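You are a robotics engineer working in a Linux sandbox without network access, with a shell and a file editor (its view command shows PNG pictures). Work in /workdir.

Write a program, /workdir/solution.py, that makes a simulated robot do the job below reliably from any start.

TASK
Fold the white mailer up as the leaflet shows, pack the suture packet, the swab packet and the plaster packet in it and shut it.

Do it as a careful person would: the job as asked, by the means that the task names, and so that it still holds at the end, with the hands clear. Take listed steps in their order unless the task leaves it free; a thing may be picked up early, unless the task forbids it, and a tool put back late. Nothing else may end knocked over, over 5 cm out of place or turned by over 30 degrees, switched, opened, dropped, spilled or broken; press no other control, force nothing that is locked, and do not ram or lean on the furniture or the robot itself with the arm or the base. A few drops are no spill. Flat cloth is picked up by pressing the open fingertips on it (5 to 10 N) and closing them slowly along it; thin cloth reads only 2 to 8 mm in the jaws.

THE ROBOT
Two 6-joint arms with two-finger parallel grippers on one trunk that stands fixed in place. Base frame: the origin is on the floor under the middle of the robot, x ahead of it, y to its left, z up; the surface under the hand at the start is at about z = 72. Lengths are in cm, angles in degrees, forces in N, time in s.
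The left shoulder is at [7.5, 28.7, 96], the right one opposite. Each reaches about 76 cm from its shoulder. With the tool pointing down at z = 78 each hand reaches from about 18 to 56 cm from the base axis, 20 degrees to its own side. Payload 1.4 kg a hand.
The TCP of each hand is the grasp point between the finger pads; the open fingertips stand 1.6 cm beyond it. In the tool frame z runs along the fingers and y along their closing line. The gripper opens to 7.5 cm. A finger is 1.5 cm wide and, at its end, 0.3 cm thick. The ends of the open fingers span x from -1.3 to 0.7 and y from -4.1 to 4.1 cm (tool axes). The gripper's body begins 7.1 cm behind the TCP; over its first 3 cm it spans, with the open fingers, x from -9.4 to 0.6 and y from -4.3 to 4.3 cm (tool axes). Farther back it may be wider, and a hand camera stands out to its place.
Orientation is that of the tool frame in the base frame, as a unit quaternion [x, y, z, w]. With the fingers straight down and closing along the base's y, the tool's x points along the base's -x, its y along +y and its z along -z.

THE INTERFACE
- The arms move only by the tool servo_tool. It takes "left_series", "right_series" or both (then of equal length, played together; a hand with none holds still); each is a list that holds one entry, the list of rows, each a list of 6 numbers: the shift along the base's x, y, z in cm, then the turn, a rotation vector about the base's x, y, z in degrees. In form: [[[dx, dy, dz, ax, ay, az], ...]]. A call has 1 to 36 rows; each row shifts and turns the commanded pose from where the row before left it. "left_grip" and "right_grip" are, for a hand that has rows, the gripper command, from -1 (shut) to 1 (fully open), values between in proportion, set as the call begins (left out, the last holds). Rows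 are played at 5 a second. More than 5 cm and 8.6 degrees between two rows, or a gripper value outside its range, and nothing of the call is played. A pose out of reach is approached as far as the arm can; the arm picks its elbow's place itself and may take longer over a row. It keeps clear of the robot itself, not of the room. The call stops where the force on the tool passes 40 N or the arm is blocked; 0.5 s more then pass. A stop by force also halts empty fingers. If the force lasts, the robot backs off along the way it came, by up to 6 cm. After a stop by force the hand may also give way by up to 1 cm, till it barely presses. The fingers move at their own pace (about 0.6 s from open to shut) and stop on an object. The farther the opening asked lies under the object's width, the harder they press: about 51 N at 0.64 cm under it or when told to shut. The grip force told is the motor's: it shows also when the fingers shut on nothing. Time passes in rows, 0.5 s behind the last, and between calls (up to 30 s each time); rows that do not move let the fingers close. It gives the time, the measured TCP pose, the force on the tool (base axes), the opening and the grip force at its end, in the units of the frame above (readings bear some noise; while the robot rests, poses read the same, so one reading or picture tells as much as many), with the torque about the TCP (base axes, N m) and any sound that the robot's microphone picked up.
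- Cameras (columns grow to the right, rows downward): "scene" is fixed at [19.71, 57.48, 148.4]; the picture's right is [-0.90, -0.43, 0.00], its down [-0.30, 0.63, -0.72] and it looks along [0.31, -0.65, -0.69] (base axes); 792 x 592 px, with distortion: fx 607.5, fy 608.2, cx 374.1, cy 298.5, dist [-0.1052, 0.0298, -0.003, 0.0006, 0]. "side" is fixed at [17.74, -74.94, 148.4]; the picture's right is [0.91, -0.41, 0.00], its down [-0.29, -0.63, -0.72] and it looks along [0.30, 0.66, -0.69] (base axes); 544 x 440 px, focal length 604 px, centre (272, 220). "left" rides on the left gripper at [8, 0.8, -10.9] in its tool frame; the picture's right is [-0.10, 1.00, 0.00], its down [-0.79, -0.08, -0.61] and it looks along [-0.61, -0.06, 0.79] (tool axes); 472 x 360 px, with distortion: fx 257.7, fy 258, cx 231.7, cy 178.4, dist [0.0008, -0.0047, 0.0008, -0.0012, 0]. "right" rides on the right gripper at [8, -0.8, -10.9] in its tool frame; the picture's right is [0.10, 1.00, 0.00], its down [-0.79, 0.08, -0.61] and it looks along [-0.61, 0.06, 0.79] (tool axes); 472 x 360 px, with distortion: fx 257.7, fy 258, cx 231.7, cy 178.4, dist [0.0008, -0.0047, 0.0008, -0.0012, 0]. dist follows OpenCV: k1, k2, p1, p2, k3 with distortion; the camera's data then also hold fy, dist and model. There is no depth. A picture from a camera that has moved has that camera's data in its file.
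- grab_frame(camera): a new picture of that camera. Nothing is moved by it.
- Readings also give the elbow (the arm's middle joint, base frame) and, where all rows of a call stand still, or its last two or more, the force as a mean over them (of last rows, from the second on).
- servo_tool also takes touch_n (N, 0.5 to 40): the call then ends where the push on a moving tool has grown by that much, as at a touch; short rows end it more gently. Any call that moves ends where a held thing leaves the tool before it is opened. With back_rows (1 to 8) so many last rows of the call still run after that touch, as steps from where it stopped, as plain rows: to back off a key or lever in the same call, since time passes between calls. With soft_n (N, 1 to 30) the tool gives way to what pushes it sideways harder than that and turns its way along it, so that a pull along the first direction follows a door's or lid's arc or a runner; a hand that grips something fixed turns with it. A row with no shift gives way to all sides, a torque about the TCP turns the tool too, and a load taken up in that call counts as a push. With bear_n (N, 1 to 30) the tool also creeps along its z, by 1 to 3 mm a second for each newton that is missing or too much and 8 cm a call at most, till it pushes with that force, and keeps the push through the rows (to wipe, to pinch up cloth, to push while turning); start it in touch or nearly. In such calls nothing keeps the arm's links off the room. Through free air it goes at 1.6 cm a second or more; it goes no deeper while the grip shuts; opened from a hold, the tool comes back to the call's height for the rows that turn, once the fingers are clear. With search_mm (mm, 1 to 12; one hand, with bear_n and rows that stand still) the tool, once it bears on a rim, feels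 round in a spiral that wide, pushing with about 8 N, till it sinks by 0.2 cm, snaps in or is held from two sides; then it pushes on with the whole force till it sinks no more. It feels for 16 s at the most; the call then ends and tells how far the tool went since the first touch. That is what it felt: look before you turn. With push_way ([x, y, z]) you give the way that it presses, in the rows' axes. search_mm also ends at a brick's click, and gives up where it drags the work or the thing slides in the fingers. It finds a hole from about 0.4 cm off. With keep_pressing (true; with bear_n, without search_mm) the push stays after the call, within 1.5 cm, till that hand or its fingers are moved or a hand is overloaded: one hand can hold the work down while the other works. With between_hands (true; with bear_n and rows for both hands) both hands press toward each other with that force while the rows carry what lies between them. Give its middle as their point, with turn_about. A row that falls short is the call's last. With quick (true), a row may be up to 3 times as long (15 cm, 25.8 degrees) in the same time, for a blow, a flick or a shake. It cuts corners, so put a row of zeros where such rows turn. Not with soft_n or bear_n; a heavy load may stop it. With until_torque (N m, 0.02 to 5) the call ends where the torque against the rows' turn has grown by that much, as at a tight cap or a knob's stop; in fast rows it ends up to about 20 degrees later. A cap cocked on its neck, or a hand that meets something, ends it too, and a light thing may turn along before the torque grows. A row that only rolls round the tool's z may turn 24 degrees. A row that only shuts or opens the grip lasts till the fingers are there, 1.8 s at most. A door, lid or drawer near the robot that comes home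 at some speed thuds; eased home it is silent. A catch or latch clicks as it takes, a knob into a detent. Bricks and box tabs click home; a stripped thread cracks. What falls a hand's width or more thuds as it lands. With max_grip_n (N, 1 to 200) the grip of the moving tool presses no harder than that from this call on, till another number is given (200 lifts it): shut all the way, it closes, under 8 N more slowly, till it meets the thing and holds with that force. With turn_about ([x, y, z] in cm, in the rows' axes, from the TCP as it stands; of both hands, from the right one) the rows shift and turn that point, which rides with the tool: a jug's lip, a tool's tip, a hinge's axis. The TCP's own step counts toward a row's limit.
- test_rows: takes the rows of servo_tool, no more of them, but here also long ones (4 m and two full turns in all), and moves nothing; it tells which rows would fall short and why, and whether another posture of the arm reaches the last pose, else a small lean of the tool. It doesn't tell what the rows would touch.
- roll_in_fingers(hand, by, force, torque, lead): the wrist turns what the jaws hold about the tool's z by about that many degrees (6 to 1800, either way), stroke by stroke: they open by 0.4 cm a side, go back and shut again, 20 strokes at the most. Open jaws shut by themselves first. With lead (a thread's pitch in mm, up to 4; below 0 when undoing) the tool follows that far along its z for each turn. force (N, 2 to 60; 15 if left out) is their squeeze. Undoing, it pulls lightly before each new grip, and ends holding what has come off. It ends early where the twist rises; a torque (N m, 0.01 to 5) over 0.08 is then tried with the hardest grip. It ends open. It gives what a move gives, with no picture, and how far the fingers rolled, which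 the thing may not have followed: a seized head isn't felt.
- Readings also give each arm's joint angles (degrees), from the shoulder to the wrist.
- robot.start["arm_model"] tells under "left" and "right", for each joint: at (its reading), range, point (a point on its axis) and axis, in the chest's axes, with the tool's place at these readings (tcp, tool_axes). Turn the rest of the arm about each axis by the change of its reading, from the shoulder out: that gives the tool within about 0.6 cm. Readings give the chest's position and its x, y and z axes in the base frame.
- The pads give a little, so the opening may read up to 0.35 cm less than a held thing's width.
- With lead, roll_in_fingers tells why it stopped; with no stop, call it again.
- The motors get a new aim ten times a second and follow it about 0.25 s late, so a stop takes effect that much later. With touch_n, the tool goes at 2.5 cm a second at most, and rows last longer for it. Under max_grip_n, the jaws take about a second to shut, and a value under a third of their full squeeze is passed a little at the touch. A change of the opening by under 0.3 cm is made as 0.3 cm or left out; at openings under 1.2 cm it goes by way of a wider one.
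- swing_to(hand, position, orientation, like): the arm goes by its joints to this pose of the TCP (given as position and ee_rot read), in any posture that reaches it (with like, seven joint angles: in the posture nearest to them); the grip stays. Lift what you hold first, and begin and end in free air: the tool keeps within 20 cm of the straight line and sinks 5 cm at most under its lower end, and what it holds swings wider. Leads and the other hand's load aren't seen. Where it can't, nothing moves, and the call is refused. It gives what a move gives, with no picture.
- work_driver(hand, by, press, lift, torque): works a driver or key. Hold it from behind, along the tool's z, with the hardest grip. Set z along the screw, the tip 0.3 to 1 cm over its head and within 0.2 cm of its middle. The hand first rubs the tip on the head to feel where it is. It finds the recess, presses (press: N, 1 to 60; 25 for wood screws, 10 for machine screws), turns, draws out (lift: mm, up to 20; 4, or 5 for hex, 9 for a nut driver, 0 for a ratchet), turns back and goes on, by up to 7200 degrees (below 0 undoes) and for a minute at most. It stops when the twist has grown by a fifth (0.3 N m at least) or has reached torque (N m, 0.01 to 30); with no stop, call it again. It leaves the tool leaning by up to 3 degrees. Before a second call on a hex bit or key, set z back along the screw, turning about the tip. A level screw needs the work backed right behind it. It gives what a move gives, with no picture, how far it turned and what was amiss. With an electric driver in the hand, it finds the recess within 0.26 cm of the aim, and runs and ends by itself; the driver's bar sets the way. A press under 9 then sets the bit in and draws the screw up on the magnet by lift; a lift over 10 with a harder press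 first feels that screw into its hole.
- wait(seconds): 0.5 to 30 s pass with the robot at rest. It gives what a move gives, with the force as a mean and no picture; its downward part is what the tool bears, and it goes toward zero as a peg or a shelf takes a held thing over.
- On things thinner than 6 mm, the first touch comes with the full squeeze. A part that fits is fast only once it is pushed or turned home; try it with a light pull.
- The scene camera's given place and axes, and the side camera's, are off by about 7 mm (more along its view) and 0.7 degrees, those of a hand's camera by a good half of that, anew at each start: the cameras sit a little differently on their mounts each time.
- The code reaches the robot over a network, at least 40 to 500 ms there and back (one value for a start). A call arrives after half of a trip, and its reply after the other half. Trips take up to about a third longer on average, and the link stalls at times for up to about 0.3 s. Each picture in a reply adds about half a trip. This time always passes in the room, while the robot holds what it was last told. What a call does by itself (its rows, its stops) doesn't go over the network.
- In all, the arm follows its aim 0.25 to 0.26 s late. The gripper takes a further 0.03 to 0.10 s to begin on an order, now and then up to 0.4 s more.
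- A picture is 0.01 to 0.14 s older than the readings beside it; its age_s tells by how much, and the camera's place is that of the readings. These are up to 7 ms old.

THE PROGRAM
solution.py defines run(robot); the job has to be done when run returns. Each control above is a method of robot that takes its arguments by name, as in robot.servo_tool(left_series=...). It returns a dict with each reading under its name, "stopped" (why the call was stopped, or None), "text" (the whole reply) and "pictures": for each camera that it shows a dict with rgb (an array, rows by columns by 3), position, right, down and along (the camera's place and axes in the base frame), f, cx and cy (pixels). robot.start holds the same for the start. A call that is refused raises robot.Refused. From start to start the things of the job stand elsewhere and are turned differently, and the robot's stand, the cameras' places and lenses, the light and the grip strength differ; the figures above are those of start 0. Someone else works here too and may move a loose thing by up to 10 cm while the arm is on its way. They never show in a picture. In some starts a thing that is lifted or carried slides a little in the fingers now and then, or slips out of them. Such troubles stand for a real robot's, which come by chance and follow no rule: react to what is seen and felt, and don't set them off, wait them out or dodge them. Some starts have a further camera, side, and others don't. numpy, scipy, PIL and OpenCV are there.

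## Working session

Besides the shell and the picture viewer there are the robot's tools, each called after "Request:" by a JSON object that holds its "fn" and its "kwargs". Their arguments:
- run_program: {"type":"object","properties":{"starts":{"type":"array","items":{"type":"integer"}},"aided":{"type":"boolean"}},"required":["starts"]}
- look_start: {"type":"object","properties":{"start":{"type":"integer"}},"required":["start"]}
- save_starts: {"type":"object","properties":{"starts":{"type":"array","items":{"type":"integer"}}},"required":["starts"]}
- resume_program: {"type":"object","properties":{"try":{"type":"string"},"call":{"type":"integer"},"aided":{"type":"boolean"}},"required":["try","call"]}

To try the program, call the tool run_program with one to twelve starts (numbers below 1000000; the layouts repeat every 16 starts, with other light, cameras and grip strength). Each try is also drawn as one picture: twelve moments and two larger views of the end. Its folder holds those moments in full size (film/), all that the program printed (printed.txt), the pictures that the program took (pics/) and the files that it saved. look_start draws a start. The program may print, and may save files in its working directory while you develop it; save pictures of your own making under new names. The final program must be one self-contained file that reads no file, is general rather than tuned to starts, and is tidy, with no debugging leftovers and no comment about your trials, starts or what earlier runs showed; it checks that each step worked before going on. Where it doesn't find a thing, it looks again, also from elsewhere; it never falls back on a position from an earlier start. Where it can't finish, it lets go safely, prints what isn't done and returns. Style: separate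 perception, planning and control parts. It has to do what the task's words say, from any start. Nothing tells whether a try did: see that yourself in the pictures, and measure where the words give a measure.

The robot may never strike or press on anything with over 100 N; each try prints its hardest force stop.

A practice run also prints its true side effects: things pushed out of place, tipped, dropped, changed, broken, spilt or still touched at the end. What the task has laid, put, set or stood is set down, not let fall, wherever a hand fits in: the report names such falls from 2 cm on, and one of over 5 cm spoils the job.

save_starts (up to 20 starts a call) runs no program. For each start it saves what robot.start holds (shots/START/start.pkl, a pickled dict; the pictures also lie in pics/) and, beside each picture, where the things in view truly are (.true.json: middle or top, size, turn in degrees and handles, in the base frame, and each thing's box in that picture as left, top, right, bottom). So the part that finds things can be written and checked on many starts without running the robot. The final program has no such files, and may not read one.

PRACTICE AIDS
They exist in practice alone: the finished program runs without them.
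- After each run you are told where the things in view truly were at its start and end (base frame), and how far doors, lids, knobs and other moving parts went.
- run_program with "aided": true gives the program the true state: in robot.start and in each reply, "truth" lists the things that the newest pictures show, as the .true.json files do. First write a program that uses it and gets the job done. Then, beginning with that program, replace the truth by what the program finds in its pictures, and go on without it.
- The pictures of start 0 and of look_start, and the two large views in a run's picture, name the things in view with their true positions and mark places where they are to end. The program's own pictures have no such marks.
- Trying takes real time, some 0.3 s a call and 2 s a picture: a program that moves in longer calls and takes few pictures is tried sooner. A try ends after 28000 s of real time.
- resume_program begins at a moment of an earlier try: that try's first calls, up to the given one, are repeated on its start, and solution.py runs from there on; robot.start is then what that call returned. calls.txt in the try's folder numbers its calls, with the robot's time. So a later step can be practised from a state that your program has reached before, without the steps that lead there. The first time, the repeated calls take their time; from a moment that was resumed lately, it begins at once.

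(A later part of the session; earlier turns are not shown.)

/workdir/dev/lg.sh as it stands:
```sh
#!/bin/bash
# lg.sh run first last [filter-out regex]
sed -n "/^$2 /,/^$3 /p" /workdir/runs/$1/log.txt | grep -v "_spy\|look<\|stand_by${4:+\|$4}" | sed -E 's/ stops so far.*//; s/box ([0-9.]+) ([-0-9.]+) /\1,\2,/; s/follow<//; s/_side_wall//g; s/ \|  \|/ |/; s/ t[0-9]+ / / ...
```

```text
truly, at the start (base frame, cm): white mailer middle [50.7, -14.5, 72.1], turned 94.0 degrees; suture packet middle [48.2, 27.9, 72.8], turned 141.0 degrees; white mailer inside top [50.3, -14.5, 72.3], turned 94.0 degrees; swab packet middle [56.6, 14.3, 72.8], turned -147.0 degrees; plaster packet middle [36.8, -46.1, 72.8], turned -140.0 degrees; white mailer right lid wing middle [33.1, -5.0, 72.1], turned to 0.0 degrees (shut 90.0, open 0.0); white mailer right back ear middle [41.5, -3.6, 72.1], turned to 0.0 degrees (shut 90.0, open 0.0); white mailer right inner wall middle [49.4, 4.9, 72.1], turned to 0.0 degrees (shut 90.0, open 0.0); white mailer right wall top middle [49.6, 1.5, 72.1], turned to 0.0 degrees (shut 90.0, open 0.0); white mailer right outer wall middle [49.9, -2.0, 72.1], turned to -0.0 degrees (shut 90.0, open 0.0); white mailer left lid wing middle [34.4, -26.0, 72.1], turned to 0.0 degrees (shut 90.0, open 0.0); white mailer lid middle [33.7, -15.5, 72.1], turned to -0.0 degrees (shut 90.0, open 0.0); white mailer tuck flap middle [25.7, -16.0, 72.1], turned to -0.0 degrees (shut 90.0, open 0.0); white mailer left back ear middle [43.0, -26.3, 72.1], turned to 0.0 degrees (shut 90.0, open 0.0); white mailer back wall middle [42.1, -15.0, 72.1], turned to -0.0 degrees (shut 90.0, open 0.0); suture hank middle [28.8, 36.1, 75.7], turned -90.0 degrees
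truly, at the end (base frame, cm): white mailer middle [42.5, 1.4, 72.1], turned -92.0 degrees; suture packet middle [45.0, 1.8, 73.1], turned 86.0 degrees; white mailer inside top [42.9, 1.4, 72.3], turned -92.0 degrees; swab packet middle [44.3, 1.1, 74.7], turned 87.0 degrees; plaster packet middle [43.8, 1.6, 76.3], turned -92.0 degrees; suture hank middle [28.8, 36.1, 75.7], turned -90.0 degrees; suture hank middle [28.8, 39.1, 75.7], turned -90.0 degrees; suture hank middle [28.8, 42.1, 75.7], turned -90.0 degrees; suture hank middle [28.8, 45.1, 75.7], turned -90.0 degrees; suture hank middle [28.8, 48.1, 75.7], turned -90.0 degrees; hank block middle [28.8, 43.5, 73.4], turned -90.0 degrees; suture hank middle [28.8, 51.1, 75.7], turned -90.0 degrees; domed lid middle [43.3, 45.0, 75.5], turned -90.0 degrees; white mailer left wall top middle [42.8, 10.4, 78.5], turned to 80.3 degrees (shut 90.0, open 0.0); white mailer left front ear middle [39.8, 10.5, 75.2], turned to 89.5 degrees (shut 90.0, open 0.0); white mailer right wall top middle [42.1, -7.6, 78.4], turned to 93.0 degrees (shut 90.0, open 0.0)
truly, parts that move: white mailer right lid wing turns from 90 (shut) to 0 (open) degrees: 0 at the start, 0 to 172 on the way, 92.7 at the end; white mailer right back ear turns from 90 (shut) to 0 (open) degrees: 0 at the start, -11.7 to 148 on the way, 89.5 at the end; white mailer right inner wall turns from 90 (shut) to 0 (open) degrees: 0 at the start, 0 to 109.5 on the way, 86.3 at the end; white mailer right wall top turns from 90 (shut) to 0 (open) degrees: 0 at the start, -5.1 to 98.3 on the way, 93 at the end; white mailer right outer wall turns from 90 (shut) to 0 (open) degrees: -0 at the start, -4 to 90.4 on the way, 89.6 at the end; white mailer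 left lid wing turns from 90 (shut) to 0 (open) degrees: 0 at the start, -12.1 to 172 on the way, 92.9 at the end; white mailer lid turns from 90 (shut) to 0 (open) degrees: -0 at the start, -18.2 to 91.3 on the way, 91.3 at the end; white mailer tuck flap turns from 90 (shut) to 0 (open) degrees: -0 at the start, -0 to 134.7 on the way, 88.3 at the end
packing the swab packet: the swab packet is not in the fingers
DONE

start 85: the program ran to its end; ended at 2020 s after 736 calls; force stops 0; side effects: none; picture: runs/056_start85/film.png
truly, at the start (base frame, cm): white mailer middle [40.7, 7.5, 72.1], turned -67.0 degrees; suture packet middle [37.7, 42.0, 72.8], turned -28.0 degrees; white mailer inside top [41.1, 7.7, 72.3], turned -67.0 degrees; swab packet middle [54.5, 36.7, 72.8], turned -62.0 degrees; plaster packet middle [52.9, -21.1, 72.8], turned -138.0 degrees; white mailer left inner wall middle [33.1, 25.3, 72.1], turned to 0.0 degrees (shut 90.0, open 0.0); white mailer left wall top middle [34.4, 22.2, 72.1], turned to 0.0 degrees (shut 90.0, open 0.0); white mailer left outer wall middle [35.8, 19.0, 72.1], turned to -0.0 degrees (shut 90.0, open 0.0); white mailer left front ear middle [28.5, 14.6, 72.1], turned to -0.0 degrees (shut 90.0, open 0.0); white mailer left back ear middle [43.9, 21.3, 72.1], turned to 0.0 degrees (shut 90.0, open 0.0); white mailer front wall middle [32.8, 4.1, 72.1], turned to 0.0 degrees (shut 90.0, open 0.0); white mailer right front ear middle [37.4, -6.3, 72.1], turned to -0.0 degrees (shut 90.0, open 0.0); white mailer left lid wing middle [52.1, 23.8, 72.1], turned to 0.0 degrees (shut 90.0, open 0.0); white mailer right outer wall middle [45.6, -4.0, 72.1], turned to -0.0 degrees (shut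 90.0, open 0.0); suture hank middle [28.8, 51.1, 75.7], turned -90.0 degrees; white mailer back wall middle [48.6, 10.9, 72.1], turned to -0.0 degrees (shut 90.0, open 0.0)
truly, at the end (base frame, cm): white mailer middle [37.0, 0.7, 72.1], turned -101.0 degrees; suture packet middle [37.7, 42.0, 72.8], turned -28.0 degrees; white mailer inside top [37.4, 0.7, 72.3], turned -101.0 degrees; swab packet middle [54.5, 36.7, 72.8], turned -62.0 degrees; plaster packet middle [54.9, -26.7, 72.8], turned 178.0 degrees; white mailer right inner wall middle [33.5, -17.8, 74.9], turned to 18.8 degrees (shut 90.0, open 0.0); suture hank middle [28.8, 51.1, 75.7], turned -90.0 degrees; white mailer right lid wing middle [42.7, -11.0, 83.5], turned to 0.1 degrees (shut 90.0, open 0.0); suture hank middle [28.8, 54.1, 75.7], turned -90.0 degrees; white mailer left inner wall middle [40.5, 19.7, 72.9], turned to 14.3 degrees (shut 90.0, open 0.0); white mailer right wall top middle [34.1, -14.9, 73.3], turned to 1.1 degrees (shut 90.0, open 0.0); white mailer left front ear middle [35.1, 11.0, 75.5], turned to 72.3 degrees (shut 90.0, open 0.0); white mailer left wall top middle [39.9, 16.5, 72.2], turned to -0.7 degrees (shut 90.0, open 0.0); white mailer left lid wing middle [46.6, 9.7, 83.5], turned to -1.4 degrees (shut 90.0, open 0.0); white mailer right outer wall middle [34.7, -11.5, 72.7], turned to 10.0 degrees (shut 90.0, open 0.0); white mailer right front ear middle [31.7, -7.8, 75.5], turned to 81.0 degrees (shut 90.0, open 0.0)
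truly, parts that move: white mailer left inner wall turns from 90 (shut) to 0 (open) degrees: 0 at the start, -0.1 to 52.1 on the way, 14.3 at the end; white mailer left wall top turns from 90 (shut) to 0 (open) degrees: 0 at the start, -5.4 to 0.2 on the way, -0.7 at the end; white mailer left outer wall turns from 90 (shut) to 0 (open) degrees: -0 at the start, -1.7 to 0.8 on the way, 0.1 at the end; white mailer left front ear turns from 90 (shut) to 0 (open) degrees: -0 at the start, -3.8 to 145.1 on the way, 72.3 at the end; white mailer left back ear turns from 90 (shut) to 0 (open) degrees: 0 at the start, -12.2 to 140 on the way, 76.5 at the end; white mailer front wall turns from 90 (shut) to 0 (open) degrees: 0 at the start, 0 to 137.6 on the way, 79.4 at the end; white mailer right front ear turns from 90 (shut) to 0 (open) degrees: -0 at the start, -3.8 to 152.6 on the way, 81 at the end; white mailer left lid wing turns from 90 (shut) to 0 (open) degrees: 0 at the start, -11.1 to 0.4 on the way, -1.4 at the end
locking a side wall: the walls don't come square
locking a side wall: the walls don't come square
locking a side wall: the walls don't come square
locking a side wall: the walls don't come square
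GAVE UP dev time limit

start 86: the program ran to its end; ended at 2015 s after 739 calls; force stops 0; side effects: none; picture: runs/056_start86/film.png
truly, at the start (base frame, cm): white mailer middle [45.1, -14.3, 72.1], turned -153.0 degrees; suture packet middle [40.0, 10.7, 72.8], turned 24.0 degrees; white mailer inside top [45.3, -14.6, 72.3], turned -153.0 degrees; swab packet middle [53.5, 21.8, 72.8], turned -125.0 degrees; plaster packet middle [38.5, -48.3, 72.8], turned 135.0 degrees; white mailer front wall middle [41.2, -6.7, 72.1], turned to 0.0 degrees (shut 90.0, open 0.0); white mailer right wall top middle [30.9, -21.7, 72.1], turned to -0.0 degrees (shut 90.0, open 0.0); white mailer right inner wall middle [27.9, -23.2, 72.1], turned to -0.0 degrees (shut 90.0, open 0.0); white mailer right outer wall middle [34.0, -20.0, 72.1], turned to -0.0 degrees (shut 90.0, open 0.0); white mailer right back ear middle [38.9, -27.0, 72.1], turned to 0.0 degrees (shut 90.0, open 0.0); white mailer right front ear middle [31.1, -12.1, 72.1], turned to -0.0 degrees (shut 90.0, open 0.0); white mailer left front ear middle [51.3, -1.6, 72.1], turned to -0.0 degrees (shut 90.0, open 0.0); white mailer right lid wing middle [43.6, -34.2, 72.1], turned to 0.0 degrees (shut 90.0, open 0.0); white mailer back wall middle [49.0, -21.9, 72.1], turned to -0.0 degrees (shut 90.0, open 0.0); white mailer lid middle [52.9, -29.3, 72.1], turned to -0.0 degrees (shut 90.0, open 0.0); white mailer left outer wall middle [56.2, -8.5, 72.1], turned to -0.0 degrees (shut 90.0, open 0.0)
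truly, at the end (base frame, cm): white mailer middle [45.1, -2.4, 72.1], turned -84.0 degrees; suture packet middle [43.9, -1.4, 73.1], turned -84.0 degrees; white mailer inside top [45.5, -2.4, 72.3], turned -84.0 degrees; swab packet middle [43.0, -1.1, 74.7], turned 97.0 degrees; plaster packet middle [42.4, -2.1, 76.3], turned -83.0 degrees; suture hank middle [38.8, 36.1, 75.7], turned -90.0 degrees; suture hank middle [38.8, 39.1, 75.7], turned -90.0 degrees; suture hank middle [38.8, 42.1, 75.7], turned -90.0 degrees; suture hank middle [38.8, 45.1, 75.7], turned -90.0 degrees; hank block middle [38.8, 43.5, 73.4], turned -90.0 degrees; suture hank middle [38.8, 48.1, 75.7], turned -90.0 degrees; suture hank middle [38.8, 51.1, 75.7], turned -90.0 degrees; white mailer right wall top middle [46.0, -11.4, 78.4], turned to 90.9 degrees (shut 90.0, open 0.0); white mailer right front ear middle [43.0, -11.7, 75.2], turned to 89.5 degrees (shut 90.0, open 0.0); white mailer left wall top middle [44.3, 6.5, 78.5], turned to 81.6 degrees (shut 90.0, open 0.0); domed lid middle [53.3, 45.0, 75.5], turned -90.0 degrees
truly, parts that move: white mailer front wall turns from 90 (shut) to 0 (open) degrees: 0 at the start, 0 to 134.5 on the way, 89.3 at the end; white mailer right wall top turns from 90 (shut) to 0 (open) degrees: -0 at the start, -5.3 to 95 on the way, 90.9 at the end; white mailer right inner wall turns from 90 (shut) to 0 (open) degrees: -0 at the start, -0 to 112.5 on the way, 88.4 at the end; white mailer right outer wall turns from 90 (shut) to 0 (open) degrees: -0 at the start, -2.7 to 90.4 on the way, 89.6 at the end; white mailer right back ear turns from 90 (shut) to 0 (open) degrees: 0 at the start, -3.1 to 139.6 on the way, 89.5 at the end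; white mailer right front ear turns from 90 (shut) to 0 (open) degrees: -0 at the start, -1.3 to 151.2 on the way, 89.5 at the end; white mailer left front ear turns from 90 (shut) to 0 (open) degrees: -0 at the start, -1.3 to 150.1 on the way, 89.5 at the end; white mailer right lid wing turns from 90 (shut) to 0 (open) degrees: 0 at the start, 0 to 172 on the way, 92.6 at the end
laying the mailer straight: a hand fell short in row 1 (row 1: the arm can't take that pose from this posture; short by 0.0 cm and 4.0 degrees)
GAVE UP dev time limit

start 87: the program ran to its end; ended at 1234 s after 506 calls; force stops 0; side effects: none; picture: runs/056_start87/film.png
truly, at the start (base frame, cm): white mailer middle [38.3, -6.4, 72.1], turned -110.0 degrees; suture packet middle [30.8, 24.3, 72.8], turned 155.0 degrees; white mailer inside top [38.7, -6.6, 72.3], turned -110.0 degrees; swab packet middle [50.4, 27.7, 72.8], turned 53.0 degrees; plaster packet middle [54.0, -43.2, 72.8], turned -11.0 degrees; white mailer right back ear middle [42.4, -20.0, 72.1], turned to 0.0 degrees (shut 90.0, open 0.0); white mailer right outer wall middle [34.1, -18.2, 72.1], turned to -0.0 degrees (shut 90.0, open 0.0); white mailer right wall top middle [33.0, -21.5, 72.1], turned to 0.0 degrees (shut 90.0, open 0.0); white mailer right inner wall middle [31.8, -24.7, 72.1], turned to 0.0 degrees (shut 90.0, open 0.0); white mailer right lid wing middle [50.8, -22.0, 72.1], turned to 0.0 degrees (shut 90.0, open 0.0); white mailer back wall middle [46.4, -9.3, 72.1], turned to -0.0 degrees (shut 90.0, open 0.0); white mailer right front ear middle [26.6, -14.3, 72.1], turned to -0.0 degrees (shut 90.0, open 0.0); white mailer lid middle [54.3, -12.1, 72.1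], turned to -0.0 degrees (shut 90.0, open 0.0); white mailer left front ear middle [34.2, 7.1, 72.1], turned to -0.0 degrees (shut 90.0, open 0.0); white mailer front wall middle [30.3, -3.6, 72.1], turned to 0.0 degrees (shut 90.0, open 0.0); white mailer left wall top middle [43.7, 8.6, 72.1], turned to 0.0 degrees (shut 90.0, open 0.0)
truly, at the end (base frame, cm): white mailer middle [42.2, 1.0, 72.1], turned -92.0 degrees; suture packet middle [44.1, 1.1, 73.1], turned 88.0 degrees; white mailer inside top [42.6, 1.0, 72.3], turned -92.0 degrees; swab packet middle [43.7, 1.5, 74.7], turned -93.0 degrees; plaster packet middle [43.4, 0.3, 76.3], turned 88.0 degrees; suture hank middle [28.8, 41.1, 75.7], turned -90.0 degrees; suture hank middle [28.8, 44.1, 75.7], turned -90.0 degrees; suture hank middle [28.8, 47.1, 75.7], turned -90.0 degrees; suture hank middle [28.8, 50.1, 75.7], turned -90.0 degrees; hank block middle [28.8, 48.5, 73.4], turned -90.0 degrees; suture hank middle [28.8, 53.1, 75.7], turned -90.0 degrees; suture hank middle [28.8, 56.1, 75.7], turned -90.0 degrees; domed lid middle [43.3, 50.0, 75.5], turned -90.0 degrees; white mailer left wall top middle [42.5, 10.0, 78.5], turned to 81.0 degrees (shut 90.0, open 0.0); white mailer right wall top middle [41.8, -8.0, 78.4], turned to 93.0 degrees (shut 90.0, open 0.0); white mailer left front ear middle [39.4, 10.1, 75.2], turned to 89.5 degrees (shut 90.0, open 0.0)
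truly, parts that move: white mailer right back ear turns from 90 (shut) to 0 (open) degrees: 0 at the start, -10.6 to 142.6 on the way, 89.5 at the end; white mailer right outer wall turns from 90 (shut) to 0 (open) degrees: -0 at the start, -2.8 to 90.4 on the way, 89.6 at the end; white mailer right wall top turns from 90 (shut) to 0 (open) degrees: 0 at the start, -5.3 to 98.7 on the way, 93 at the end; white mailer right inner wall turns from 90 (shut) to 0 (open) degrees: 0 at the start, 0 to 111.1 on the way, 86.3 at the end; white mailer right lid wing turns from 90 (shut) to 0 (open) degrees: 0 at the start, 0 to 172 on the way, 92.9 at the end; white mailer back wall turns from 90 (shut) to 0 (open) degrees: -0 at the start, -0.2 to 142.2 on the way, 91.2 at the end; white mailer right front ear turns from 90 (shut) to 0 (open) degrees: -0 at the start, -2.4 to 152.1 on the way, 89.5 at the end; white mailer lid turns from 90 (shut) to 0 (open) degrees: -0 at the start, -14.6 to 91.3 on the way, 91.3 at the end
DONE

start 88: the program ran to its end; ended at 1784 s after 621 calls; force stops 1, the hardest at 40 N; side effects: none; picture: runs/056_start88/film.png
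truly, at the start (base frame, cm): white mailer middle [42.1, -14.9, 72.1], turned -74.0 degrees; suture packet middle [33.6, 25.2, 72.8], turned -100.0 degrees; white mailer inside top [42.5, -14.8, 72.3], turned -74.0 degrees; swab packet middle [52.8, 10.4, 72.8], turned -84.0 degrees; plaster packet middle [39.6, -47.2, 72.8], turned 67.0 degrees; white mailer front wall middle [33.9, -17.3, 72.1], turned to 0.0 degrees (shut 90.0, open 0.0); white mailer left inner wall middle [36.8, 3.7, 72.1], turned to -0.0 degrees (shut 90.0, open 0.0); white mailer right front ear middle [37.2, -28.2, 72.1], turned to -0.0 degrees (shut 90.0, open 0.0); white mailer left wall top middle [37.7, 0.4, 72.1], turned to -0.0 degrees (shut 90.0, open 0.0); white mailer right outer wall middle [45.6, -27.0, 72.1], turned to -0.0 degrees (shut 90.0, open 0.0); white mailer left outer wall middle [38.7, -2.9, 72.1], turned to -0.0 degrees (shut 90.0, open 0.0); white mailer left front ear middle [30.9, -6.3, 72.1], turned to -0.0 degrees (shut 90.0, open 0.0); white mailer right wall top middle [46.5, -30.3, 72.1], turned to -0.0 degrees (shut 90.0, open 0.0); white mailer left back ear middle [47.1, -1.7, 72.2], turned to 0.0 degrees (shut 90.0, open 0.0); white mailer right inner wall middle [47.5, -33.6, 72.1], turned to -0.0 degrees (shut 90.0, open 0.0); white mailer back wall middle [50.4, -12.6, 72.2], turned to 0.0 degrees (shut 90.0, open 0.0)
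truly, at the end (base frame, cm): white mailer middle [41.2, 1.4, 72.1], turned -90.0 degrees; suture packet middle [43.1, 1.7, 73.1], turned -91.0 degrees; white mailer inside top [41.6, 1.4, 72.3], turned -90.0 degrees; plaster packet middle [42.3, 1.3, 76.3], turned 90.0 degrees; suture hank middle [28.8, 41.1, 75.7], turned -90.0 degrees; suture hank middle [28.8, 44.1, 75.7], turned -90.0 degrees; suture hank middle [28.8, 47.1, 75.7], turned -90.0 degrees; suture hank middle [28.8, 50.1, 75.7], turned -90.0 degrees; hank block middle [28.8, 48.5, 73.4], turned -90.0 degrees; suture hank middle [28.8, 53.1, 75.7], turned -90.0 degrees; suture hank middle [28.8, 56.1, 75.7], turned -90.0 degrees; domed lid middle [43.3, 50.0, 75.5], turned -90.0 degrees; white mailer left wall top middle [41.2, 10.4, 78.4], turned to 93.5 degrees (shut 90.0, open 0.0); white mailer left front ear middle [38.2, 10.4, 75.2], turned to 89.5 degrees (shut 90.0, open 0.0); white mailer right wall top middle [41.1, -7.6, 78.4], turned to 92.9 degrees (shut 90.0, open 0.0); white mailer left outer wall middle [41.2, 10.7, 75.3], turned to 89.6 degrees (shut 90.0, open 0.0)
truly, parts that move: white mailer front wall turns from 90 (shut) to 0 (open) degrees: 0 at the start, 0 to 123 on the way, 89.2 at the end; white mailer left inner wall turns from 90 (shut) to 0 (open) degrees: -0 at the start, -0 to 107.5 on the way, 85.8 at the end; white mailer right front ear turns from 90 (shut) to 0 (open) degrees: -0 at the start, -1.4 to 147.9 on the way, 89.5 at the end; white mailer left wall top turns from 90 (shut) to 0 (open) degrees: -0 at the start, -5.4 to 98.1 on the way, 93.5 at the end; white mailer right outer wall turns from 90 (shut) to 0 (open) degrees: -0 at the start, -2.5 to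 90.4 on the way, 89.6 at the end; white mailer left outer wall turns from 90 (shut) to 0 (open) degrees: -0 at the start, -1.7 to 90.4 on the way, 89.6 at the end; white mailer left front ear turns from 90 (shut) to 0 (open) degrees: -0 at the start, -1.4 to 147 on the way, 89.5 at the end; white mailer right wall top turns from 90 (shut) to 0 (open) degrees: -0 at the start, -5.3 to 98.2 on the way, 92.9 at the end
laying the mailer straight: a hand fell short in row 14 (row 14: the arm would meet the other arm; short by 1.7 cm and 3.0 degrees)
laying the mailer straight: a hand fell short in row 14 (row 14: the arm would meet the other arm; short by 0.8 cm and 1.0 degrees)
laying the mailer straight: a hand fell short in row 14 (row 14: the arm would meet the other arm; short by 0.6 cm and 1.0 degrees)
laying the mailer straight: a hand fell short in row 14 (row 14: the arm would meet the other arm; short by 0.6 cm and 1.0 degrees)
laying the mailer straight: a hand fell short in row 14 (row 14: the arm would meet the other arm; short by 0.8 cm and 1.0 degrees)
laying the mailer straight: a hand fell short in row 14 (row 14: the arm would meet the other arm; short by 0.6 cm and 1.0 degrees)
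laying the mailer straight: a hand fell short in row 14 (row 14: the arm would meet the other arm; short by 0.6 cm and 1.0 degrees)
laying the mailer straight: a hand fell short in row 14 (row 14: the arm would meet the other arm; short by 0.7 cm and 1.0 degrees)
laying the mailer straight: a hand fell short in row 14 (row 14: the arm would meet the other arm; short by 0.8 cm and 1.0 degrees)
locking a side wall: stopped in row 1 (right hand): the force on the tool passed its limit at 40 N (the readings are from after the stop); the commanded pose is now the measured one
DONE

start 89: the program ran to its end; ended at 1284 s after 481 calls; force stops 0; side effects: none; picture: runs/056_start89/film.png
truly, at the start (base frame, cm): white mailer middle [39.3, 10.5, 72.1], turned -95.0 degrees; suture packet middle [41.1, 48.0, 72.8], turned -169.0 degrees; white mailer inside top [39.7, 10.5, 72.3], turned -95.0 degrees; swab packet middle [64.5, 25.7, 72.8], turned 40.0 degrees; plaster packet middle [42.7, -30.7, 72.8], turned -121.0 degrees; white mailer right front ear middle [29.9, -0.1, 72.1], turned to -0.0 degrees (shut 90.0, open 0.0); white mailer right wall top middle [37.9, -5.4, 72.1], turned to 0.0 degrees (shut 90.0, open 0.0); white mailer right outer wall middle [38.2, -2.0, 72.1], turned to -0.0 degrees (shut 90.0, open 0.0); white mailer right inner wall middle [37.6, -8.8, 72.1], turned to 0.0 degrees (shut 90.0, open 0.0); white mailer front wall middle [30.8, 11.3, 72.1], turned to -0.0 degrees (shut 90.0, open 0.0); white mailer left front ear middle [31.9, 22.6, 72.1], turned to -0.0 degrees (shut 90.0, open 0.0); white mailer right back ear middle [46.7, -1.6, 72.1], turned to 0.0 degrees (shut 90.0, open 0.0); white mailer left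 outer wall middle [40.4, 23.0, 72.1], turned to -0.0 degrees (shut 90.0, open 0.0); white mailer left wall top middle [40.7, 26.4, 72.1], turned to 0.0 degrees (shut 90.0, open 0.0); white mailer left inner wall middle [41.0, 29.8, 72.1], turned to 0.0 degrees (shut 90.0, open 0.0); white mailer back wall middle [47.8, 9.7, 72.1], turned to -0.0 degrees (shut 90.0, open 0.0)
truly, at the end (base frame, cm): white mailer middle [41.8, 2.1, 72.1], turned -90.0 degrees; suture packet middle [44.0, 2.0, 73.1], turned 89.0 degrees; white mailer inside top [42.2, 2.1, 72.3], turned -90.0 degrees; swab packet middle [43.5, 2.2, 74.7], turned -90.0 degrees; plaster packet middle [43.3, 1.6, 76.3], turned -91.0 degrees; white mailer left wall top middle [41.8, 11.1, 78.5], turned to 81.1 degrees (shut 90.0, open 0.0); white mailer left front ear middle [38.8, 11.1, 75.2], turned to 89.5 degrees (shut 90.0, open 0.0); white mailer left outer wall middle [41.8, 11.4, 75.3], turned to 89.6 degrees (shut 90.0, open 0.0); white mailer left inner wall middle [41.8, 10.7, 75.5], turned to 98.2 degrees (shut 90.0, open 0.0); white mailer left lid wing middle [41.9, 10.1, 75.9], turned to 93.4 degrees (shut 90.0, open 0.0); white mailer right wall top middle [41.8, -7.0, 78.4], turned to 93.0 degrees (shut 90.0, open 0.0); white mailer left back ear middle [44.8, 11.1, 75.1], turned to 89.5 degrees (shut 90.0, open 0.0); white mailer right outer wall middle [41.8, -7.3, 75.3], turned to 89.6 degrees (shut 90.0, open 0.0); white mailer right inner wall middle [41.8, -6.6, 75.3], turned to 86.4 degrees (shut 90.0, open 0.0); white mailer right lid wing middle [41.9, -6.0, 75.9], turned to 93.8 degrees (shut 90.0, open 0.0); white mailer right back ear middle [44.8, -6.9, 75.1], turned to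 89.5 degrees (shut 90.0, open 0.0)
truly, parts that move: white mailer right front ear turns from 90 (shut) to 0 (open) degrees: -0 at the start, -8.5 to 148.1 on the way, 89.5 at the end; white mailer right wall top turns from 90 (shut) to 0 (open) degrees: 0 at the start, -5.5 to 98.2 on the way, 93 at the end; white mailer right outer wall turns from 90 (shut) to 0 (open) degrees: -0 at the start, -3 to 90.4 on the way, 89.6 at the end; white mailer right inner wall turns from 90 (shut) to 0 (open) degrees: 0 at the start, 0 to 109.8 on the way, 86.4 at the end; white mailer front wall turns from 90 (shut) to 0 (open) degrees: -0 at the start, -0 to 139 on the way, 89.2 at the end; white mailer left front ear turns from 90 (shut) to 0 (open) degrees: -0 at the start, -8.5 to 148.3 on the way, 89.5 at the end; white mailer right back ear turns from 90 (shut) to 0 (open) degrees: 0 at the start, -10.9 to 145.4 on the way, 89.5 at the end; white mailer left outer wall turns from 90 (shut) to 0 (open) degrees: -0 at the start, -1.6 to 90.4 on the way, 89.6 at the end
DONE

start 90: the program ran to its end; ended at 1111 s after 488 calls; force stops 0; side effects: none; picture: runs/056_start90/film.png
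truly, at the start (base frame, cm): white mailer middle [39.2, -7.0, 72.1], turned -89.0 degrees; suture packet middle [35.2, 26.6, 72.8], turned 143.0 degrees; white mailer inside top [39.6, -7.0, 72.3], turned -89.0 degrees; swab packet middle [55.9, 17.0, 72.8], turned -37.0 degrees; plaster packet middle [63.1, -27.2, 72.8], turned -47.0 degrees; white mailer left inner wall middle [39.0, 12.4, 72.1], turned to 0.0 degrees (shut 90.0, open 0.0); white mailer right outer wall middle [39.3, -19.5, 72.1], turned to -0.0 degrees (shut 90.0, open 0.0); white mailer right front ear middle [30.9, -18.5, 72.1], turned to -0.0 degrees (shut 90.0, open 0.0); white mailer left wall top middle [39.0, 9.0, 72.1], turned to 0.0 degrees (shut 90.0, open 0.0); white mailer front wall middle [30.7, -7.1, 72.1], turned to 0.0 degrees (shut 90.0, open 0.0); white mailer right wall top middle [39.3, -23.0, 72.1], turned to 0.0 degrees (shut 90.0, open 0.0); white mailer right back ear middle [47.7, -18.3, 72.1], turned to 0.0 degrees (shut 90.0, open 0.0); white mailer left outer wall middle [39.1, 5.5, 72.1], turned to -0.0 degrees (shut 90.0, open 0.0); white mailer back wall middle [47.8, -6.9, 72.1], turned to -0.0 degrees (shut 90.0, open 0.0); white mailer right inner wall middle [39.4, -26.4, 72.1], turned to 0.0 degrees (shut 90.0, open 0.0); white mailer left front ear middle [30.7, 4.3, 72.1], turned to -0.0 degrees (shut 90.0, open 0.0)
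truly, at the end (base frame, cm): white mailer middle [42.8, 1.6, 72.1], turned -92.0 degrees; suture packet middle [45.0, 2.2, 73.1], turned 87.0 degrees; white mailer inside top [43.2, 1.6, 72.3], turned -92.0 degrees; swab packet middle [44.5, 1.8, 74.7], turned -95.0 degrees; plaster packet middle [44.2, 1.3, 76.3], turned 89.0 degrees; suture hank middle [33.8, 41.1, 75.7], turned -90.0 degrees; suture hank middle [33.8, 44.1, 75.7], turned -90.0 degrees; suture hank middle [33.8, 47.1, 75.7], turned -90.0 degrees; hank block middle [33.8, 48.5, 73.4], turned -90.0 degrees; white mailer left wall top middle [43.0, 10.6, 78.5], turned to 81.0 degrees (shut 90.0, open 0.0); white mailer left front ear middle [40.0, 10.7, 75.2], turned to 89.5 degrees (shut 90.0, open 0.0); domed lid middle [48.3, 50.0, 75.5], turned -90.0 degrees; white mailer left outer wall middle [43.0, 10.9, 75.3], turned to 89.6 degrees (shut 90.0, open 0.0); white mailer right wall top middle [42.5, -7.4, 78.4], turned to 93.0 degrees (shut 90.0, open 0.0); white mailer left inner wall middle [43.0, 10.2, 75.5], turned to 98.3 degrees (shut 90.0, open 0.0); white mailer left lid wing middle [43.1, 9.7, 75.9], turned to 92.3 degrees (shut 90.0, open 0.0)
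truly, parts that move: white mailer left inner wall turns from 90 (shut) to 0 (open) degrees: 0 at the start, 0 to 108.4 on the way, 98.3 at the end; white mailer right outer wall turns from 90 (shut) to 0 (open) degrees: -0 at the start, -2.9 to 90.4 on the way, 89.6 at the end; white mailer right front ear turns from 90 (shut) to 0 (open) degrees: -0 at the start, -1.3 to 149.4 on the way, 89.5 at the end; white mailer left wall top turns from 90 (shut) to 0 (open) degrees: 0 at the start, -5.2 to 98.1 on the way, 81 at the end; white mailer front wall turns from 90 (shut) to 0 (open) degrees: 0 at the start, 0 to 125.5 on the way, 89.2 at the end; white mailer right wall top turns from 90 (shut) to 0 (open) degrees: 0 at the start, -5.3 to 98.1 on the way, 93 at the end; white mailer right back ear turns from 90 (shut) to 0 (open) degrees: 0 at the start, -10.7 to 145.5 on the way, 89.5 at the end; white mailer left outer wall turns from 90 (shut) to 0 (open) degrees: -0 at the start, -1.5 to 90.4 on the way, 89.6 at the end
DONE

start 92: the program ran to its end; ended at 1323 s after 541 calls; force stops 0; side effects: none; picture: runs/056_start92/film.png
truly, at the start (base frame, cm): white mailer middle [49.3, -17.7, 72.1], turned 16.0 degrees; suture packet middle [40.4, 18.5, 72.8], turned -80.0 degrees; white mailer inside top [49.2, -17.3, 72.3], turned 16.0 degrees; swab packet middle [55.3, 22.5, 72.8], turned 41.0 degrees; plaster packet middle [45.5, -42.3, 72.8], turned -144.0 degrees; white mailer left lid wing middle [34.5, -4.3, 72.1], turned to 0.0 degrees (shut 90.0, open 0.0); white mailer tuck flap middle [42.4, 6.3, 72.1], turned to -0.0 degrees (shut 90.0, open 0.0); white mailer lid middle [44.6, -1.4, 72.1], turned to -0.0 degrees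 (shut 90.0, open 0.0); white mailer left back ear middle [36.1, -12.8, 72.1], turned to 0.0 degrees (shut 90.0, open 0.0); white mailer left inner wall middle [30.7, -23.1, 72.1], turned to -0.0 degrees (shut 90.0, open 0.0); white mailer left wall top middle [34.0, -22.1, 72.1], turned to -0.0 degrees (shut 90.0, open 0.0); white mailer left outer wall middle [37.3, -21.2, 72.1], turned to -0.0 degrees (shut 90.0, open 0.0); white mailer back wall middle [47.0, -9.4, 72.1], turned to -0.0 degrees (shut 90.0, open 0.0); white mailer left front ear middle [40.8, -28.9, 72.1], turned to -0.0 degrees (shut 90.0, open 0.0); white mailer right lid wing middle [54.7, 1.5, 72.1], turned to 0.0 degrees (shut 90.0, open 0.0); white mailer front wall middle [51.7, -25.9, 72.1], turned to 0.0 degrees (shut 90.0, open 0.0)
truly, at the end (base frame, cm): white mailer middle [41.8, 2.3, 72.1], turned -88.0 degrees; suture packet middle [43.6, 2.2, 73.1], turned -90.0 degrees; white mailer inside top [42.2, 2.3, 72.3], turned -88.0 degrees; swab packet middle [43.3, 2.0, 74.7], turned -89.0 degrees; plaster packet middle [43.2, 1.7, 76.3], turned -88.0 degrees; white mailer left wall top middle [41.4, 11.3, 78.5], turned to 80.6 degrees (shut 90.0, open 0.0); white mailer left front ear middle [38.3, 11.1, 75.2], turned to 89.5 degrees (shut 90.0, open 0.0); white mailer left outer wall middle [41.4, 11.6, 75.3], turned to 89.6 degrees (shut 90.0, open 0.0); white mailer left inner wall middle [41.4, 10.9, 75.5], turned to 98.6 degrees (shut 90.0, open 0.0); white mailer left lid wing middle [41.5, 10.3, 75.9], turned to 92.8 degrees (shut 90.0, open 0.0); white mailer left back ear middle [44.3, 11.4, 75.1], turned to 89.5 degrees (shut 90.0, open 0.0); white mailer right wall top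 middle [42.1, -6.8, 78.4], turned to 93.0 degrees (shut 90.0, open 0.0); white mailer right front ear middle [39.1, -6.9, 75.2], turned to 89.5 degrees (shut 90.0, open 0.0); white mailer right outer wall middle [42.2, -7.1, 75.3], turned to 89.6 degrees (shut 90.0, open 0.0); white mailer right inner wall middle [42.1, -6.4, 75.3], turned to 86.4 degrees (shut 90.0, open 0.0); white mailer right lid wing middle [42.2, -5.8, 75.9], turned to 92.8 degrees (shut 90.0, open 0.0)
truly, parts that move: white mailer left lid wing turns from 90 (shut) to 0 (open) degrees: 0 at the start, -8.2 to 172 on the way, 92.8 at the end; white mailer tuck flap turns from 90 (shut) to 0 (open) degrees: -0 at the start, -0 to 127.6 on the way, 88.2 at the end; white mailer lid turns from 90 (shut) to 0 (open) degrees: -0 at the start, -14.6 to 91.3 on the way, 91.3 at the end; white mailer left back ear turns from 90 (shut) to 0 (open) degrees: 0 at the start, -11.5 to 138.5 on the way, 89.5 at the end; white mailer left inner wall turns from 90 (shut) to 0 (open) degrees: -0 at the start, -0 to 109.6 on the way, 98.6 at the end; white mailer left wall top turns from 90 (shut) to 0 (open) degrees: -0 at the start, -5.3 to 98.2 on the way, 80.6 at the end; white mailer left outer wall turns from 90 (shut) to 0 (open) degrees: -0 at the start, -1.6 to 90.4 on the way, 89.6 at the end; white mailer back wall turns from 90 (shut) to 0 (open) degrees: -0 at the start, -0.1 to 142.6 on the way, 91.2 at the end
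DONE

start 94: the program ran to its end; ended at 856 s after 340 calls; force stops 0; side effects: none; picture: runs/056_start94/film.png
truly, at the start (base frame, cm): white mailer middle [35.9, 0.8, 72.1], turned 35.0 degrees; suture packet middle [53.6, 23.8, 72.8], turned 65.0 degrees; white mailer inside top [35.6, 1.1, 72.3], turned 35.0 degrees; swab packet middle [40.7, 32.4, 72.8], turned -175.0 degrees; plaster packet middle [33.4, -43.9, 72.8], turned -75.0 degrees; white mailer right lid wing middle [34.9, 20.7, 72.1], turned to 0.0 degrees (shut 90.0, open 0.0); white mailer right back ear middle [40.4, 14.2, 72.1], turned to 0.0 degrees (shut 90.0, open 0.0); white mailer lid middle [26.2, 14.7, 72.1], turned to -0.0 degrees (shut 90.0, open 0.0); white mailer back wall middle [31.0, 7.8, 72.1], turned to -0.0 degrees (shut 90.0, open 0.0); white mailer left outer wall middle [25.6, -6.3, 72.1], turned to -0.0 degrees (shut 90.0, open 0.0); white mailer left wall top middle [22.7, -8.3, 72.1], turned to -0.0 degrees (shut 90.0, open 0.0); white mailer left front ear middle [31.3, -12.6, 72.1], turned to -0.0 degrees (shut 90.0, open 0.0); white mailer left inner wall middle [19.9, -10.2, 72.1], turned to -0.0 degrees (shut 90.0, open 0.0); white mailer right outer wall middle [46.1, 7.9, 72.1], turned to -0.0 degrees (shut 90.0, open 0.0); white mailer tuck flap middle [21.7, 21.3, 72.1], turned to -0.0 degrees (shut 90.0, open 0.0); white mailer right wall top middle [49.0, 9.9, 72.1], turned to 0.0 degrees (shut 90.0, open 0.0)
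truly, at the end (base frame, cm): white mailer middle [35.2, -0.1, 72.2], turned -91.0 degrees; suture packet middle [55.5, 28.4, 72.8], turned -180.0 degrees; white mailer inside top [35.6, -0.1, 72.3], turned -91.0 degrees; swab packet middle [39.5, 34.8, 72.8], turned 180.0 degrees; plaster packet middle [33.4, -43.9, 72.8], turned -75.0 degrees; suture hank middle [28.8, 41.1, 75.7], turned -90.0 degrees; hank block middle [28.8, 48.5, 73.4], turned -90.0 degrees; white mailer right inner wall middle [34.9, -19.5, 72.2], turned to 0.0 degrees (shut 90.0, open 0.0); white mailer left inner wall middle [35.5, 19.3, 72.2], turned to 0.0 degrees (shut 90.0, open 0.0); white mailer right wall top middle [35.0, -16.0, 72.2], turned to -0.0 degrees (shut 90.0, open 0.0); white mailer left wall top middle [35.4, 15.9, 72.2], turned to -0.0 degrees (shut 90.0, open 0.0); white mailer right front ear middle [28.6, -11.4, 75.0], turned to 0.0 degrees (shut 90.0, open 0.0); white mailer left front ear middle [28.9, 11.4, 75.0], turned to 0.0 degrees (shut 90.0, open 0.0); domed lid middle [43.3, 50.0, 75.5], turned -90.0 degrees; white mailer right outer wall middle [35.0, -12.6, 72.2], turned to 0.2 degrees (shut 90.0, open 0.0); white mailer left outer wall middle [35.4, 12.4, 72.2], turned to -0.0 degrees (shut 90.0, open 0.0)
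truly, parts that move: white mailer right lid wing turns from 90 (shut) to 0 (open) degrees: 0 at the start, 0 to 0 on the way, 0 at the end; white mailer right back ear turns from 90 (shut) to 0 (open) degrees: 0 at the start, 0 to 0.4 on the way, 0.4 at the end; white mailer lid turns from 90 (shut) to 0 (open) degrees: -0 at the start, -0 to -0 on the way, 0 at the end; white mailer back wall turns from 90 (shut) to 0 (open) degrees: -0 at the start, -0 to 1.2 on the way, 0.1 at the end; white mailer left outer wall turns from 90 (shut) to 0 (open) degrees: -0 at the start, -0 to 0.3 on the way, -0 at the end; white mailer left wall top turns from 90 (shut) to 0 (open) degrees: -0 at the start, -0 to -0 on the way, -0 at the end; white mailer left front ear turns from 90 (shut) to 0 (open) degrees: -0 at the start, -0 to -0 on the way, 0 at the end; white mailer left inner wall turns from 90 (shut) to 0 (open) degrees: -0 at the start, -0 to -0 on the way, 0 at the end
laying the mailer straight: stopped in row 15 (left hand): the arm was blocked (hand on something outside); the commanded pose is now the measured one
GAVE UP laying the mailer straight
```

```bash
cd /workdir; grep -n "MARK\|TROUBLE\|WRONG\|LOST\|BEAR" runs/056_start94/log.txt | cut -d: -f2 | cut -c1-140 | awk '{k=$2$3$4$5; if(k==p){c++} else {if(c)print "   ...x"c; print; c=0}; p=k}'; W=150 dev/lg.sh 056_start94 175 225 'make_room'
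```

```text
0 MARK finding the blank
54 BEARINGS off [-0.6 -0.   0.3] station [36.  0.  0.] ['scene', 'side'] sut 0.7 swa 0.7 pla 0.2
54 MARK creasing an inner wall
54 MARK laying the mailer straight
54 MARK moving the suture packet aside
65 MARK moving the swab packet aside
79 MARK laying the mailer straight
   ...x1
99 TROUBLE stopped in row 15 (left hand)
106 MARK laying the mailer straight
   ...x20
338 MARK end
175 slide 34.6,-0.1,0 | l [-5.3 3.7 12.1] F[-1 0 2] op5.0
178 SEEN 2v 0.4s 0.96/612 d -0.08 0.05 -0.3 
178 MARK laying the mailer straight
180 swing<slide 34.6,-0.1,0 | l [-7.1 3.9 12. ] F[3 -3 1] op5.0
181 approach 34.6,-0.1,0 | l [-7.1 4.2 4. ] F[0 0 -1] op5.0
182 grip<slide 33.8,-0.3,0 | front=87 | l [-5.4 4.1 4.1] F[-1 1 -4] op0.3 g26
183 slide 34.5,-0.1,-1 | l [-5.3 4.1 4.2] F[3 -2 -2] op0.3 g26
184 grip<slide 34.5,-0.1,-1 | front=70 | l [-5.2 4. 4.2] F[2 -1 0] op5.0
185 slide 34.5,-0.1,-1 | l [-4.9 3.5 12.4] F[-1 0 1] op5.0
188 SEEN 2v 0.4s 0.94/598 d 0.03 0.03 0.4 
188 MARK laying the mailer straight
190 swing<slide 34.5,-0.1,-1 | l [-6.9 3.8 12. ] F[2 -3 0] op5.0
191 approach 34.5,-0.1,-1 | l [-6.7 4.2 4. ] F[-1 -1 -2] op5.0
192 grip<slide 34.0,-0.2,0 | front=88 | l [-5.4 4. 4.1] F[0 0 -5] op0.3 g26
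193 slide 34.4,-0.2,-1 | l [-5.2 4.1 4.1] F[1 -2 -1] op0.3 g27
194 grip<slide 34.5,-0.2,-1 | front=70 | l [-5.3 4.1 4.1] F[2 -2 -2] op5.0
195 slide 34.5,-0.2,-1 | l [-5.4 3.7 12.3] F[0 -1 2] op5.0
198 SEEN 2v 0.4s 0.94/613 d -0.02 0.06 0.4 
198 MARK laying the mailer straight
200 swing<slide 34.5,-0.2,-1 | l [-7.2 3.7 11.9] F[3 -3 0] op5.0
201 approach 34.5,-0.2,-1 | l [-7. 4.2 4. ] F[0 -1 -1] op5.0
202 grip<slide 33.8,-0.4,0 | front=87 | l [-5.5 4.1 4.1] F[0 0 -3] op0.3 g26
203 slide 34.6,-0.2,-1 | l [-5.3 4.2 4.2] F[4 -2 -1] op0.3 g26
204 grip<slide 34.6,-0.2,-1 | front=70 | l [-5.1 4. 4.2] F[2 -1 -1] op5.0
205 slide 34.6,-0.2,-1 | l [-5.5 3.7 12.4] F[0 -1 2] op5.0
208 SEEN 2v 0.4s 0.95/614 d 0.06 -0.02 0.2 
208 MARK laying the mailer straight
210 swing<slide 34.6,-0.2,-1 | l [-6.9 3.8 12.1] F[2 -3 0] op5.0
211 approach 34.6,-0.2,-1 | l [-6.9 4.1 3.9] F[-1 -2 -2] op5.0
212 grip<slide 34.0,-0.4,-1 | front=88 | l [-5.5 4. 4.1] F[-2 -1 -4] op0.3 g26
213 slide 34.7,-0.2,-1 | l [-5.4 4. 4.3] F[3 -2 -2] op0.3 g26
214 grip<slide 34.7,-0.2,-1 | front=70 | l [-5.3 4.1 4.2] F[3 -2 -3] op5.0
215 slide 34.7,-0.2,-1 | l [-5.4 3.8 12.5] F[0 -1 2] op5.0
218 SEEN 2v 0.3s 0.94/619 d 0.06 -0.04 0.5 
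218 MARK laying the mailer straight
220 swing<slide 34.7,-0.2,-1 | l [-6.9 3.9 12.1] F[2 -4 0] op5.0
221 approach 34.7,-0.2,-1 | l [-6.9 4.1 4. ] F[0 0 -1] op5.0
222 grip<slide 34.0,-0.4,0 | front=88 | l [-5.4 4.1 4.1] F[1 -1 -4] op0.3 g26
223 slide 34.5,-0.3,-1 | l [-5.3 4.2 4.3] F[2 -2 -2] op0.3 g27
224 grip<slide 34.5,-0.3,-1 | front=70 | l [-5.3 4.2 4.2] F[3 -1 -2] op5.0
225 slide 34.5,-0.3,-1 | l [-4.9 3.9 12.4] F[0 0 2] op5.0
```

```bash
cd /workdir; grep -n "MARK\|TROUBLE\|WRONG\|LOST\|BEAR" runs/056_start86/log.txt | cut -d: -f2 | cut -c1-140 | awk '{k=$2$3$4$5; if(k==p){c++} else {if(c)print "   ...x"c; print; c=0}; p=k}'; cat tmp/ea.py; cd tmp; python3 ea.py 056
```

```text
0 MARK finding the blank
54 BEARINGS off [1.1 0.2 0.9] station [38.4  0.   0. ] ['scene', 'side'] sut 1.0 swa 1.1 pla 1.2
54 MARK creasing an inner wall
54 MARK laying the mailer straight
54 MARK moving the suture packet aside
65 MARK moving the swab packet aside
79 MARK laying the mailer straight
   ...x2
139 MARK creasing an inner wall
150 MARK raising the front wall
162 MARK raising the back wall
   ...x1
207 MARK folding the ears in
207 MARK laying the mailer straight
238 MARK folding the ears in
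259 MARK locking a side wall
259 MARK raising a side wall
314 SEEN 1v 0.8s 0.88/321 d 0.12 -0.16 -1.2 Rin21+16 WRONG 
386 MARK locking a side wall
386 MARK raising a side wall
435 MARK packing the suture packet
453 MARK packing the swab packet
471 MARK packing the plaster packet
489 MARK shutting the lid
489 MARK folding a wing in
   ...x1
525 MARK folding the tuck flap
573 MARK shutting the lid
573 MARK laying the mailer straight
579 TROUBLE a hand fell short in row 1 (row 1
586 MARK laying the mailer straight
   ...x3
626 SEEN 2v 8.0s 0.76/677 d -0.04 -0.22 -1.1 Rout90-38 Rin179+6 WRONG 
626 MARK laying the mailer straight
636 SEEN 2v 1.9s 0.83/700 d -0.01 0.02 -0.8 Rout90-39 Rin179+8 WRONG 
636 MARK laying the mailer straight
646 SEEN 2v 1.1s 0.72/619 d -0.12 -0.13 -0.5 Rout90-41 Rin179+7 Rwing93-4 WRONG 
646 MARK laying the mailer straight
656 SEEN 2v 10.1s 0.76/538 d -0.01 -0.27 -0.2 Rout90-38 Rin179+6 WRONG 
656 MARK laying the mailer straight
666 SEEN 2v 2.5s 0.74/653 d -0.52 0.08 -1.1 Rfe90+4 Rout90-42 Rin179+6 WRONG 
666 MARK laying the mailer straight
676 SEEN 2v 11.2s 0.71/648 d -0.27 -0.14 -1.4 Rbe90+4 Rout90-36 WRONG 
676 MARK laying the mailer straight
686 SEEN 2v 2.0s 0.80/701 d -0.12 0.02 -1.5 Rout90-40 Rin179+7 Rwing93+4 WRONG 
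686 MARK laying the mailer straight
696 SEEN 2v 14.0s 0.69/611 d -0.11 -0.43 -0.6 Rbe90+5 Rout90-32 Rin179+7 WRONG 
696 MARK laying the mailer straight
706 SEEN 2v 14.2s 0.68/599 d -0.04 -0.26 -1.1 Rbe90+6 Rout90-33 Rin179+5 Rwing93-5 WRONG 
706 MARK laying the mailer straight
716 SEEN 2v 11.4s 0.71/695 d 0.05 -0.33 -1.3 Rfe90-10 Rbe90+8 Rout90-35 Rwing93-10 WRONG 
716 MARK laying the mailer straight
726 SEEN 2v 9.8s 0.79/599 d 0.04 0.21 -0.6 Rbe90+7 Rout90-40 Rin179+9 Rwing93-11 WRONG 
726 MARK laying the mailer straight
736 SEEN 2v 9.7s 0.74/645 d 0.15 -0.31 -1.5 Rbe90+10 Rout90-38 Rin179+4 Rwing93-10 WRONG 
736 MARK laying the mailer straight
737 MARK end
import sys,re,glob
for d in sorted(glob.glob(f'/workdir/runs/{sys.argv[1]}_start*')):
    if len(sys.argv)>2 and d.split('start')[1] not in sys.argv[2:]: continue
    st=dict(front=0,back=0); row=[]; prev=None; print('==',d[-2:]); cnt=0
    for l in open(d+'/log.txt'):
        before=dict(st)
        for k in st:
            if m:=re.search(rf'\b{k}=(-?\d+)',l): st[k]=int(m[1])
        m=re.search(r'\| l \[ *(\S+) +(\S+) +(\S+) *\] F\[ *(\S+) +(\S+) +(\S+) *\] op(\S+)',l)
        if 'draw_front_wall' in l and m:
            if not row and prev: row.append(f'f{before["front"]} A{prev[1]}')
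            row.append(f'D{float(m[1]):.1f},{float(m[3]):.1f}:{st["front"]}')
        elif 'hold_ears' in l and m: row.append(f'H{float(m[1])-float(m[7])/2:.1f}/{float(m[1])+float(m[7])/2:.1f}F{m[4]}:{st["front"]},{st["back"]}')
        elif ('lift_off_ears' in l or 'roll_side_wall' in l) and row:
            cnt+=1
            if cnt<=int(3): print(' ',*row,'OK' if 'roll' in l else 'x')
            row=[]
        if m and 'approach' in l: prev=m
== 81
  f70 A-5.9 D-4.7,6.2:78 D-3.3,6.0:91 H-3.2/2.8F1:91,88 H-4.0/2.5F-6:88,88 OK
== 82
  f73 A-5.2 D-3.8,6.4:82 D-3.0,6.2:91 H-3.1/2.9F3:91,90 H-3.5/3.1F-5:91,86 H-3.6/3.1F-6:91,86 OK
== 83
  f72 A-5.6 D-3.9,6.3:82 D-3.0,6.1:91 H-3.1/2.9F1:91,90 H-3.6/3.1F-4:91,85 OK
== 84
  f72 A-5.5 D-4.0,6.2:81 D-3.0,5.8:92 x
  f79 A-4.9 D-3.4,6.0:90 D-3.2,5.9:93 H-3.3/2.7F3:93,90 H-3.6/3.1F-2:93,84 H-3.7/2.9F-7:93,84 H-3.6/3.0F-7:93,84 H-3.7/2.9F-8:93,84 H-3.6/2.6F-7:90,87 x
  f79 A-4.9 D-3.3,6.0:91 D-3.2,5.9:91 H-3.6/2.4F3:91,90 H-3.7/2.7F-6:91,87 OK
== 85
  f71 A-5.9 D-4.1,6.3:82 D-3.3,6.2:93 H-3.3/2.7F3:93,88 H-3.8/2.8F-7:93,85 H-3.6/3.2F-6:93,85 H-3.6/3.2F-7:93,85 H-4.2/2.6F-6:87,78 x
  f80 A-4.7 D-3.2,6.1:90 D-3.0,6.1:92 H-3.4/2.6F3:92,91 H-3.7/2.9F-6:92,86 H-3.6/3.4F-7:92,86 H-3.8/3.2F-6:90,82 H-3.5/3.0F-7:90,78 x
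  f80 A-4.7 D-3.0,6.1:91 D-2.8,6.1:91 H-3.0/3.0F4:91,90 H-3.5/3.0F-5:91,85 H-3.5/3.3F-6:91,83 H-3.5/3.3F-7:91,79 H-3.5/2.9F-8:91,79 x
== 86
  f67 A-5.8 D-4.3,6.7:76 D-2.8,6.5:91 H-3.0/3.0F0:91,88 H-3.5/3.0F-6:91,86 H-4.0/2.8F-5:86,76 x
  f76 A-5. D-3.5,6.6:85 D-2.9,6.5:91 H-3.1/2.9F2:91,90 H-3.6/3.1F-3:89,86 OK
== 87
  f70 A-5.5 D-4.1,6.3:78 D-2.7,5.9:93 H-2.8/3.2F1:93,88 H-3.2/3.2F-6:93,88 H-3.8/2.6F-5:85,77 x
  f77 A-4.7 D-3.2,6.2:85 D-2.6,6.0:92 H-3.0/3.0F2:92,91 OK
== 88
  f67 A-6. D-4.6,6.3:75 D-3.1,6.1:90 H-3.2/2.8F1:90,90 H-3.7/2.7F-7:90,90 OK
== 89
  f72 A-5.4 D-3.9,6.3:81 D-3.0,6.0:90 H-3.2/2.8F2:90,90 H-3.5/2.9F-6:90,90 OK
== 90
  f68 A-6.1 D-5.1,6.5:71 D-3.3,6.0:89 H-3.3/2.7F1:89,89 OK
== 92
  f74 A-5.2 D-3.7,6.3:83 D-2.9,6.1:91 H-3.1/2.9F-2:91,90 H-3.4/3.1F-6:91,86 H-4.1/2.7F-6:84,78 x
  f80 A-4.9 D-3.1,6.1:90 D-2.9,6.1:92 H-3.1/2.9F1:92,90 H-3.4/3.1F-4:92,87 H-3.6/3.1F-7:90,87 OK
== 94
```

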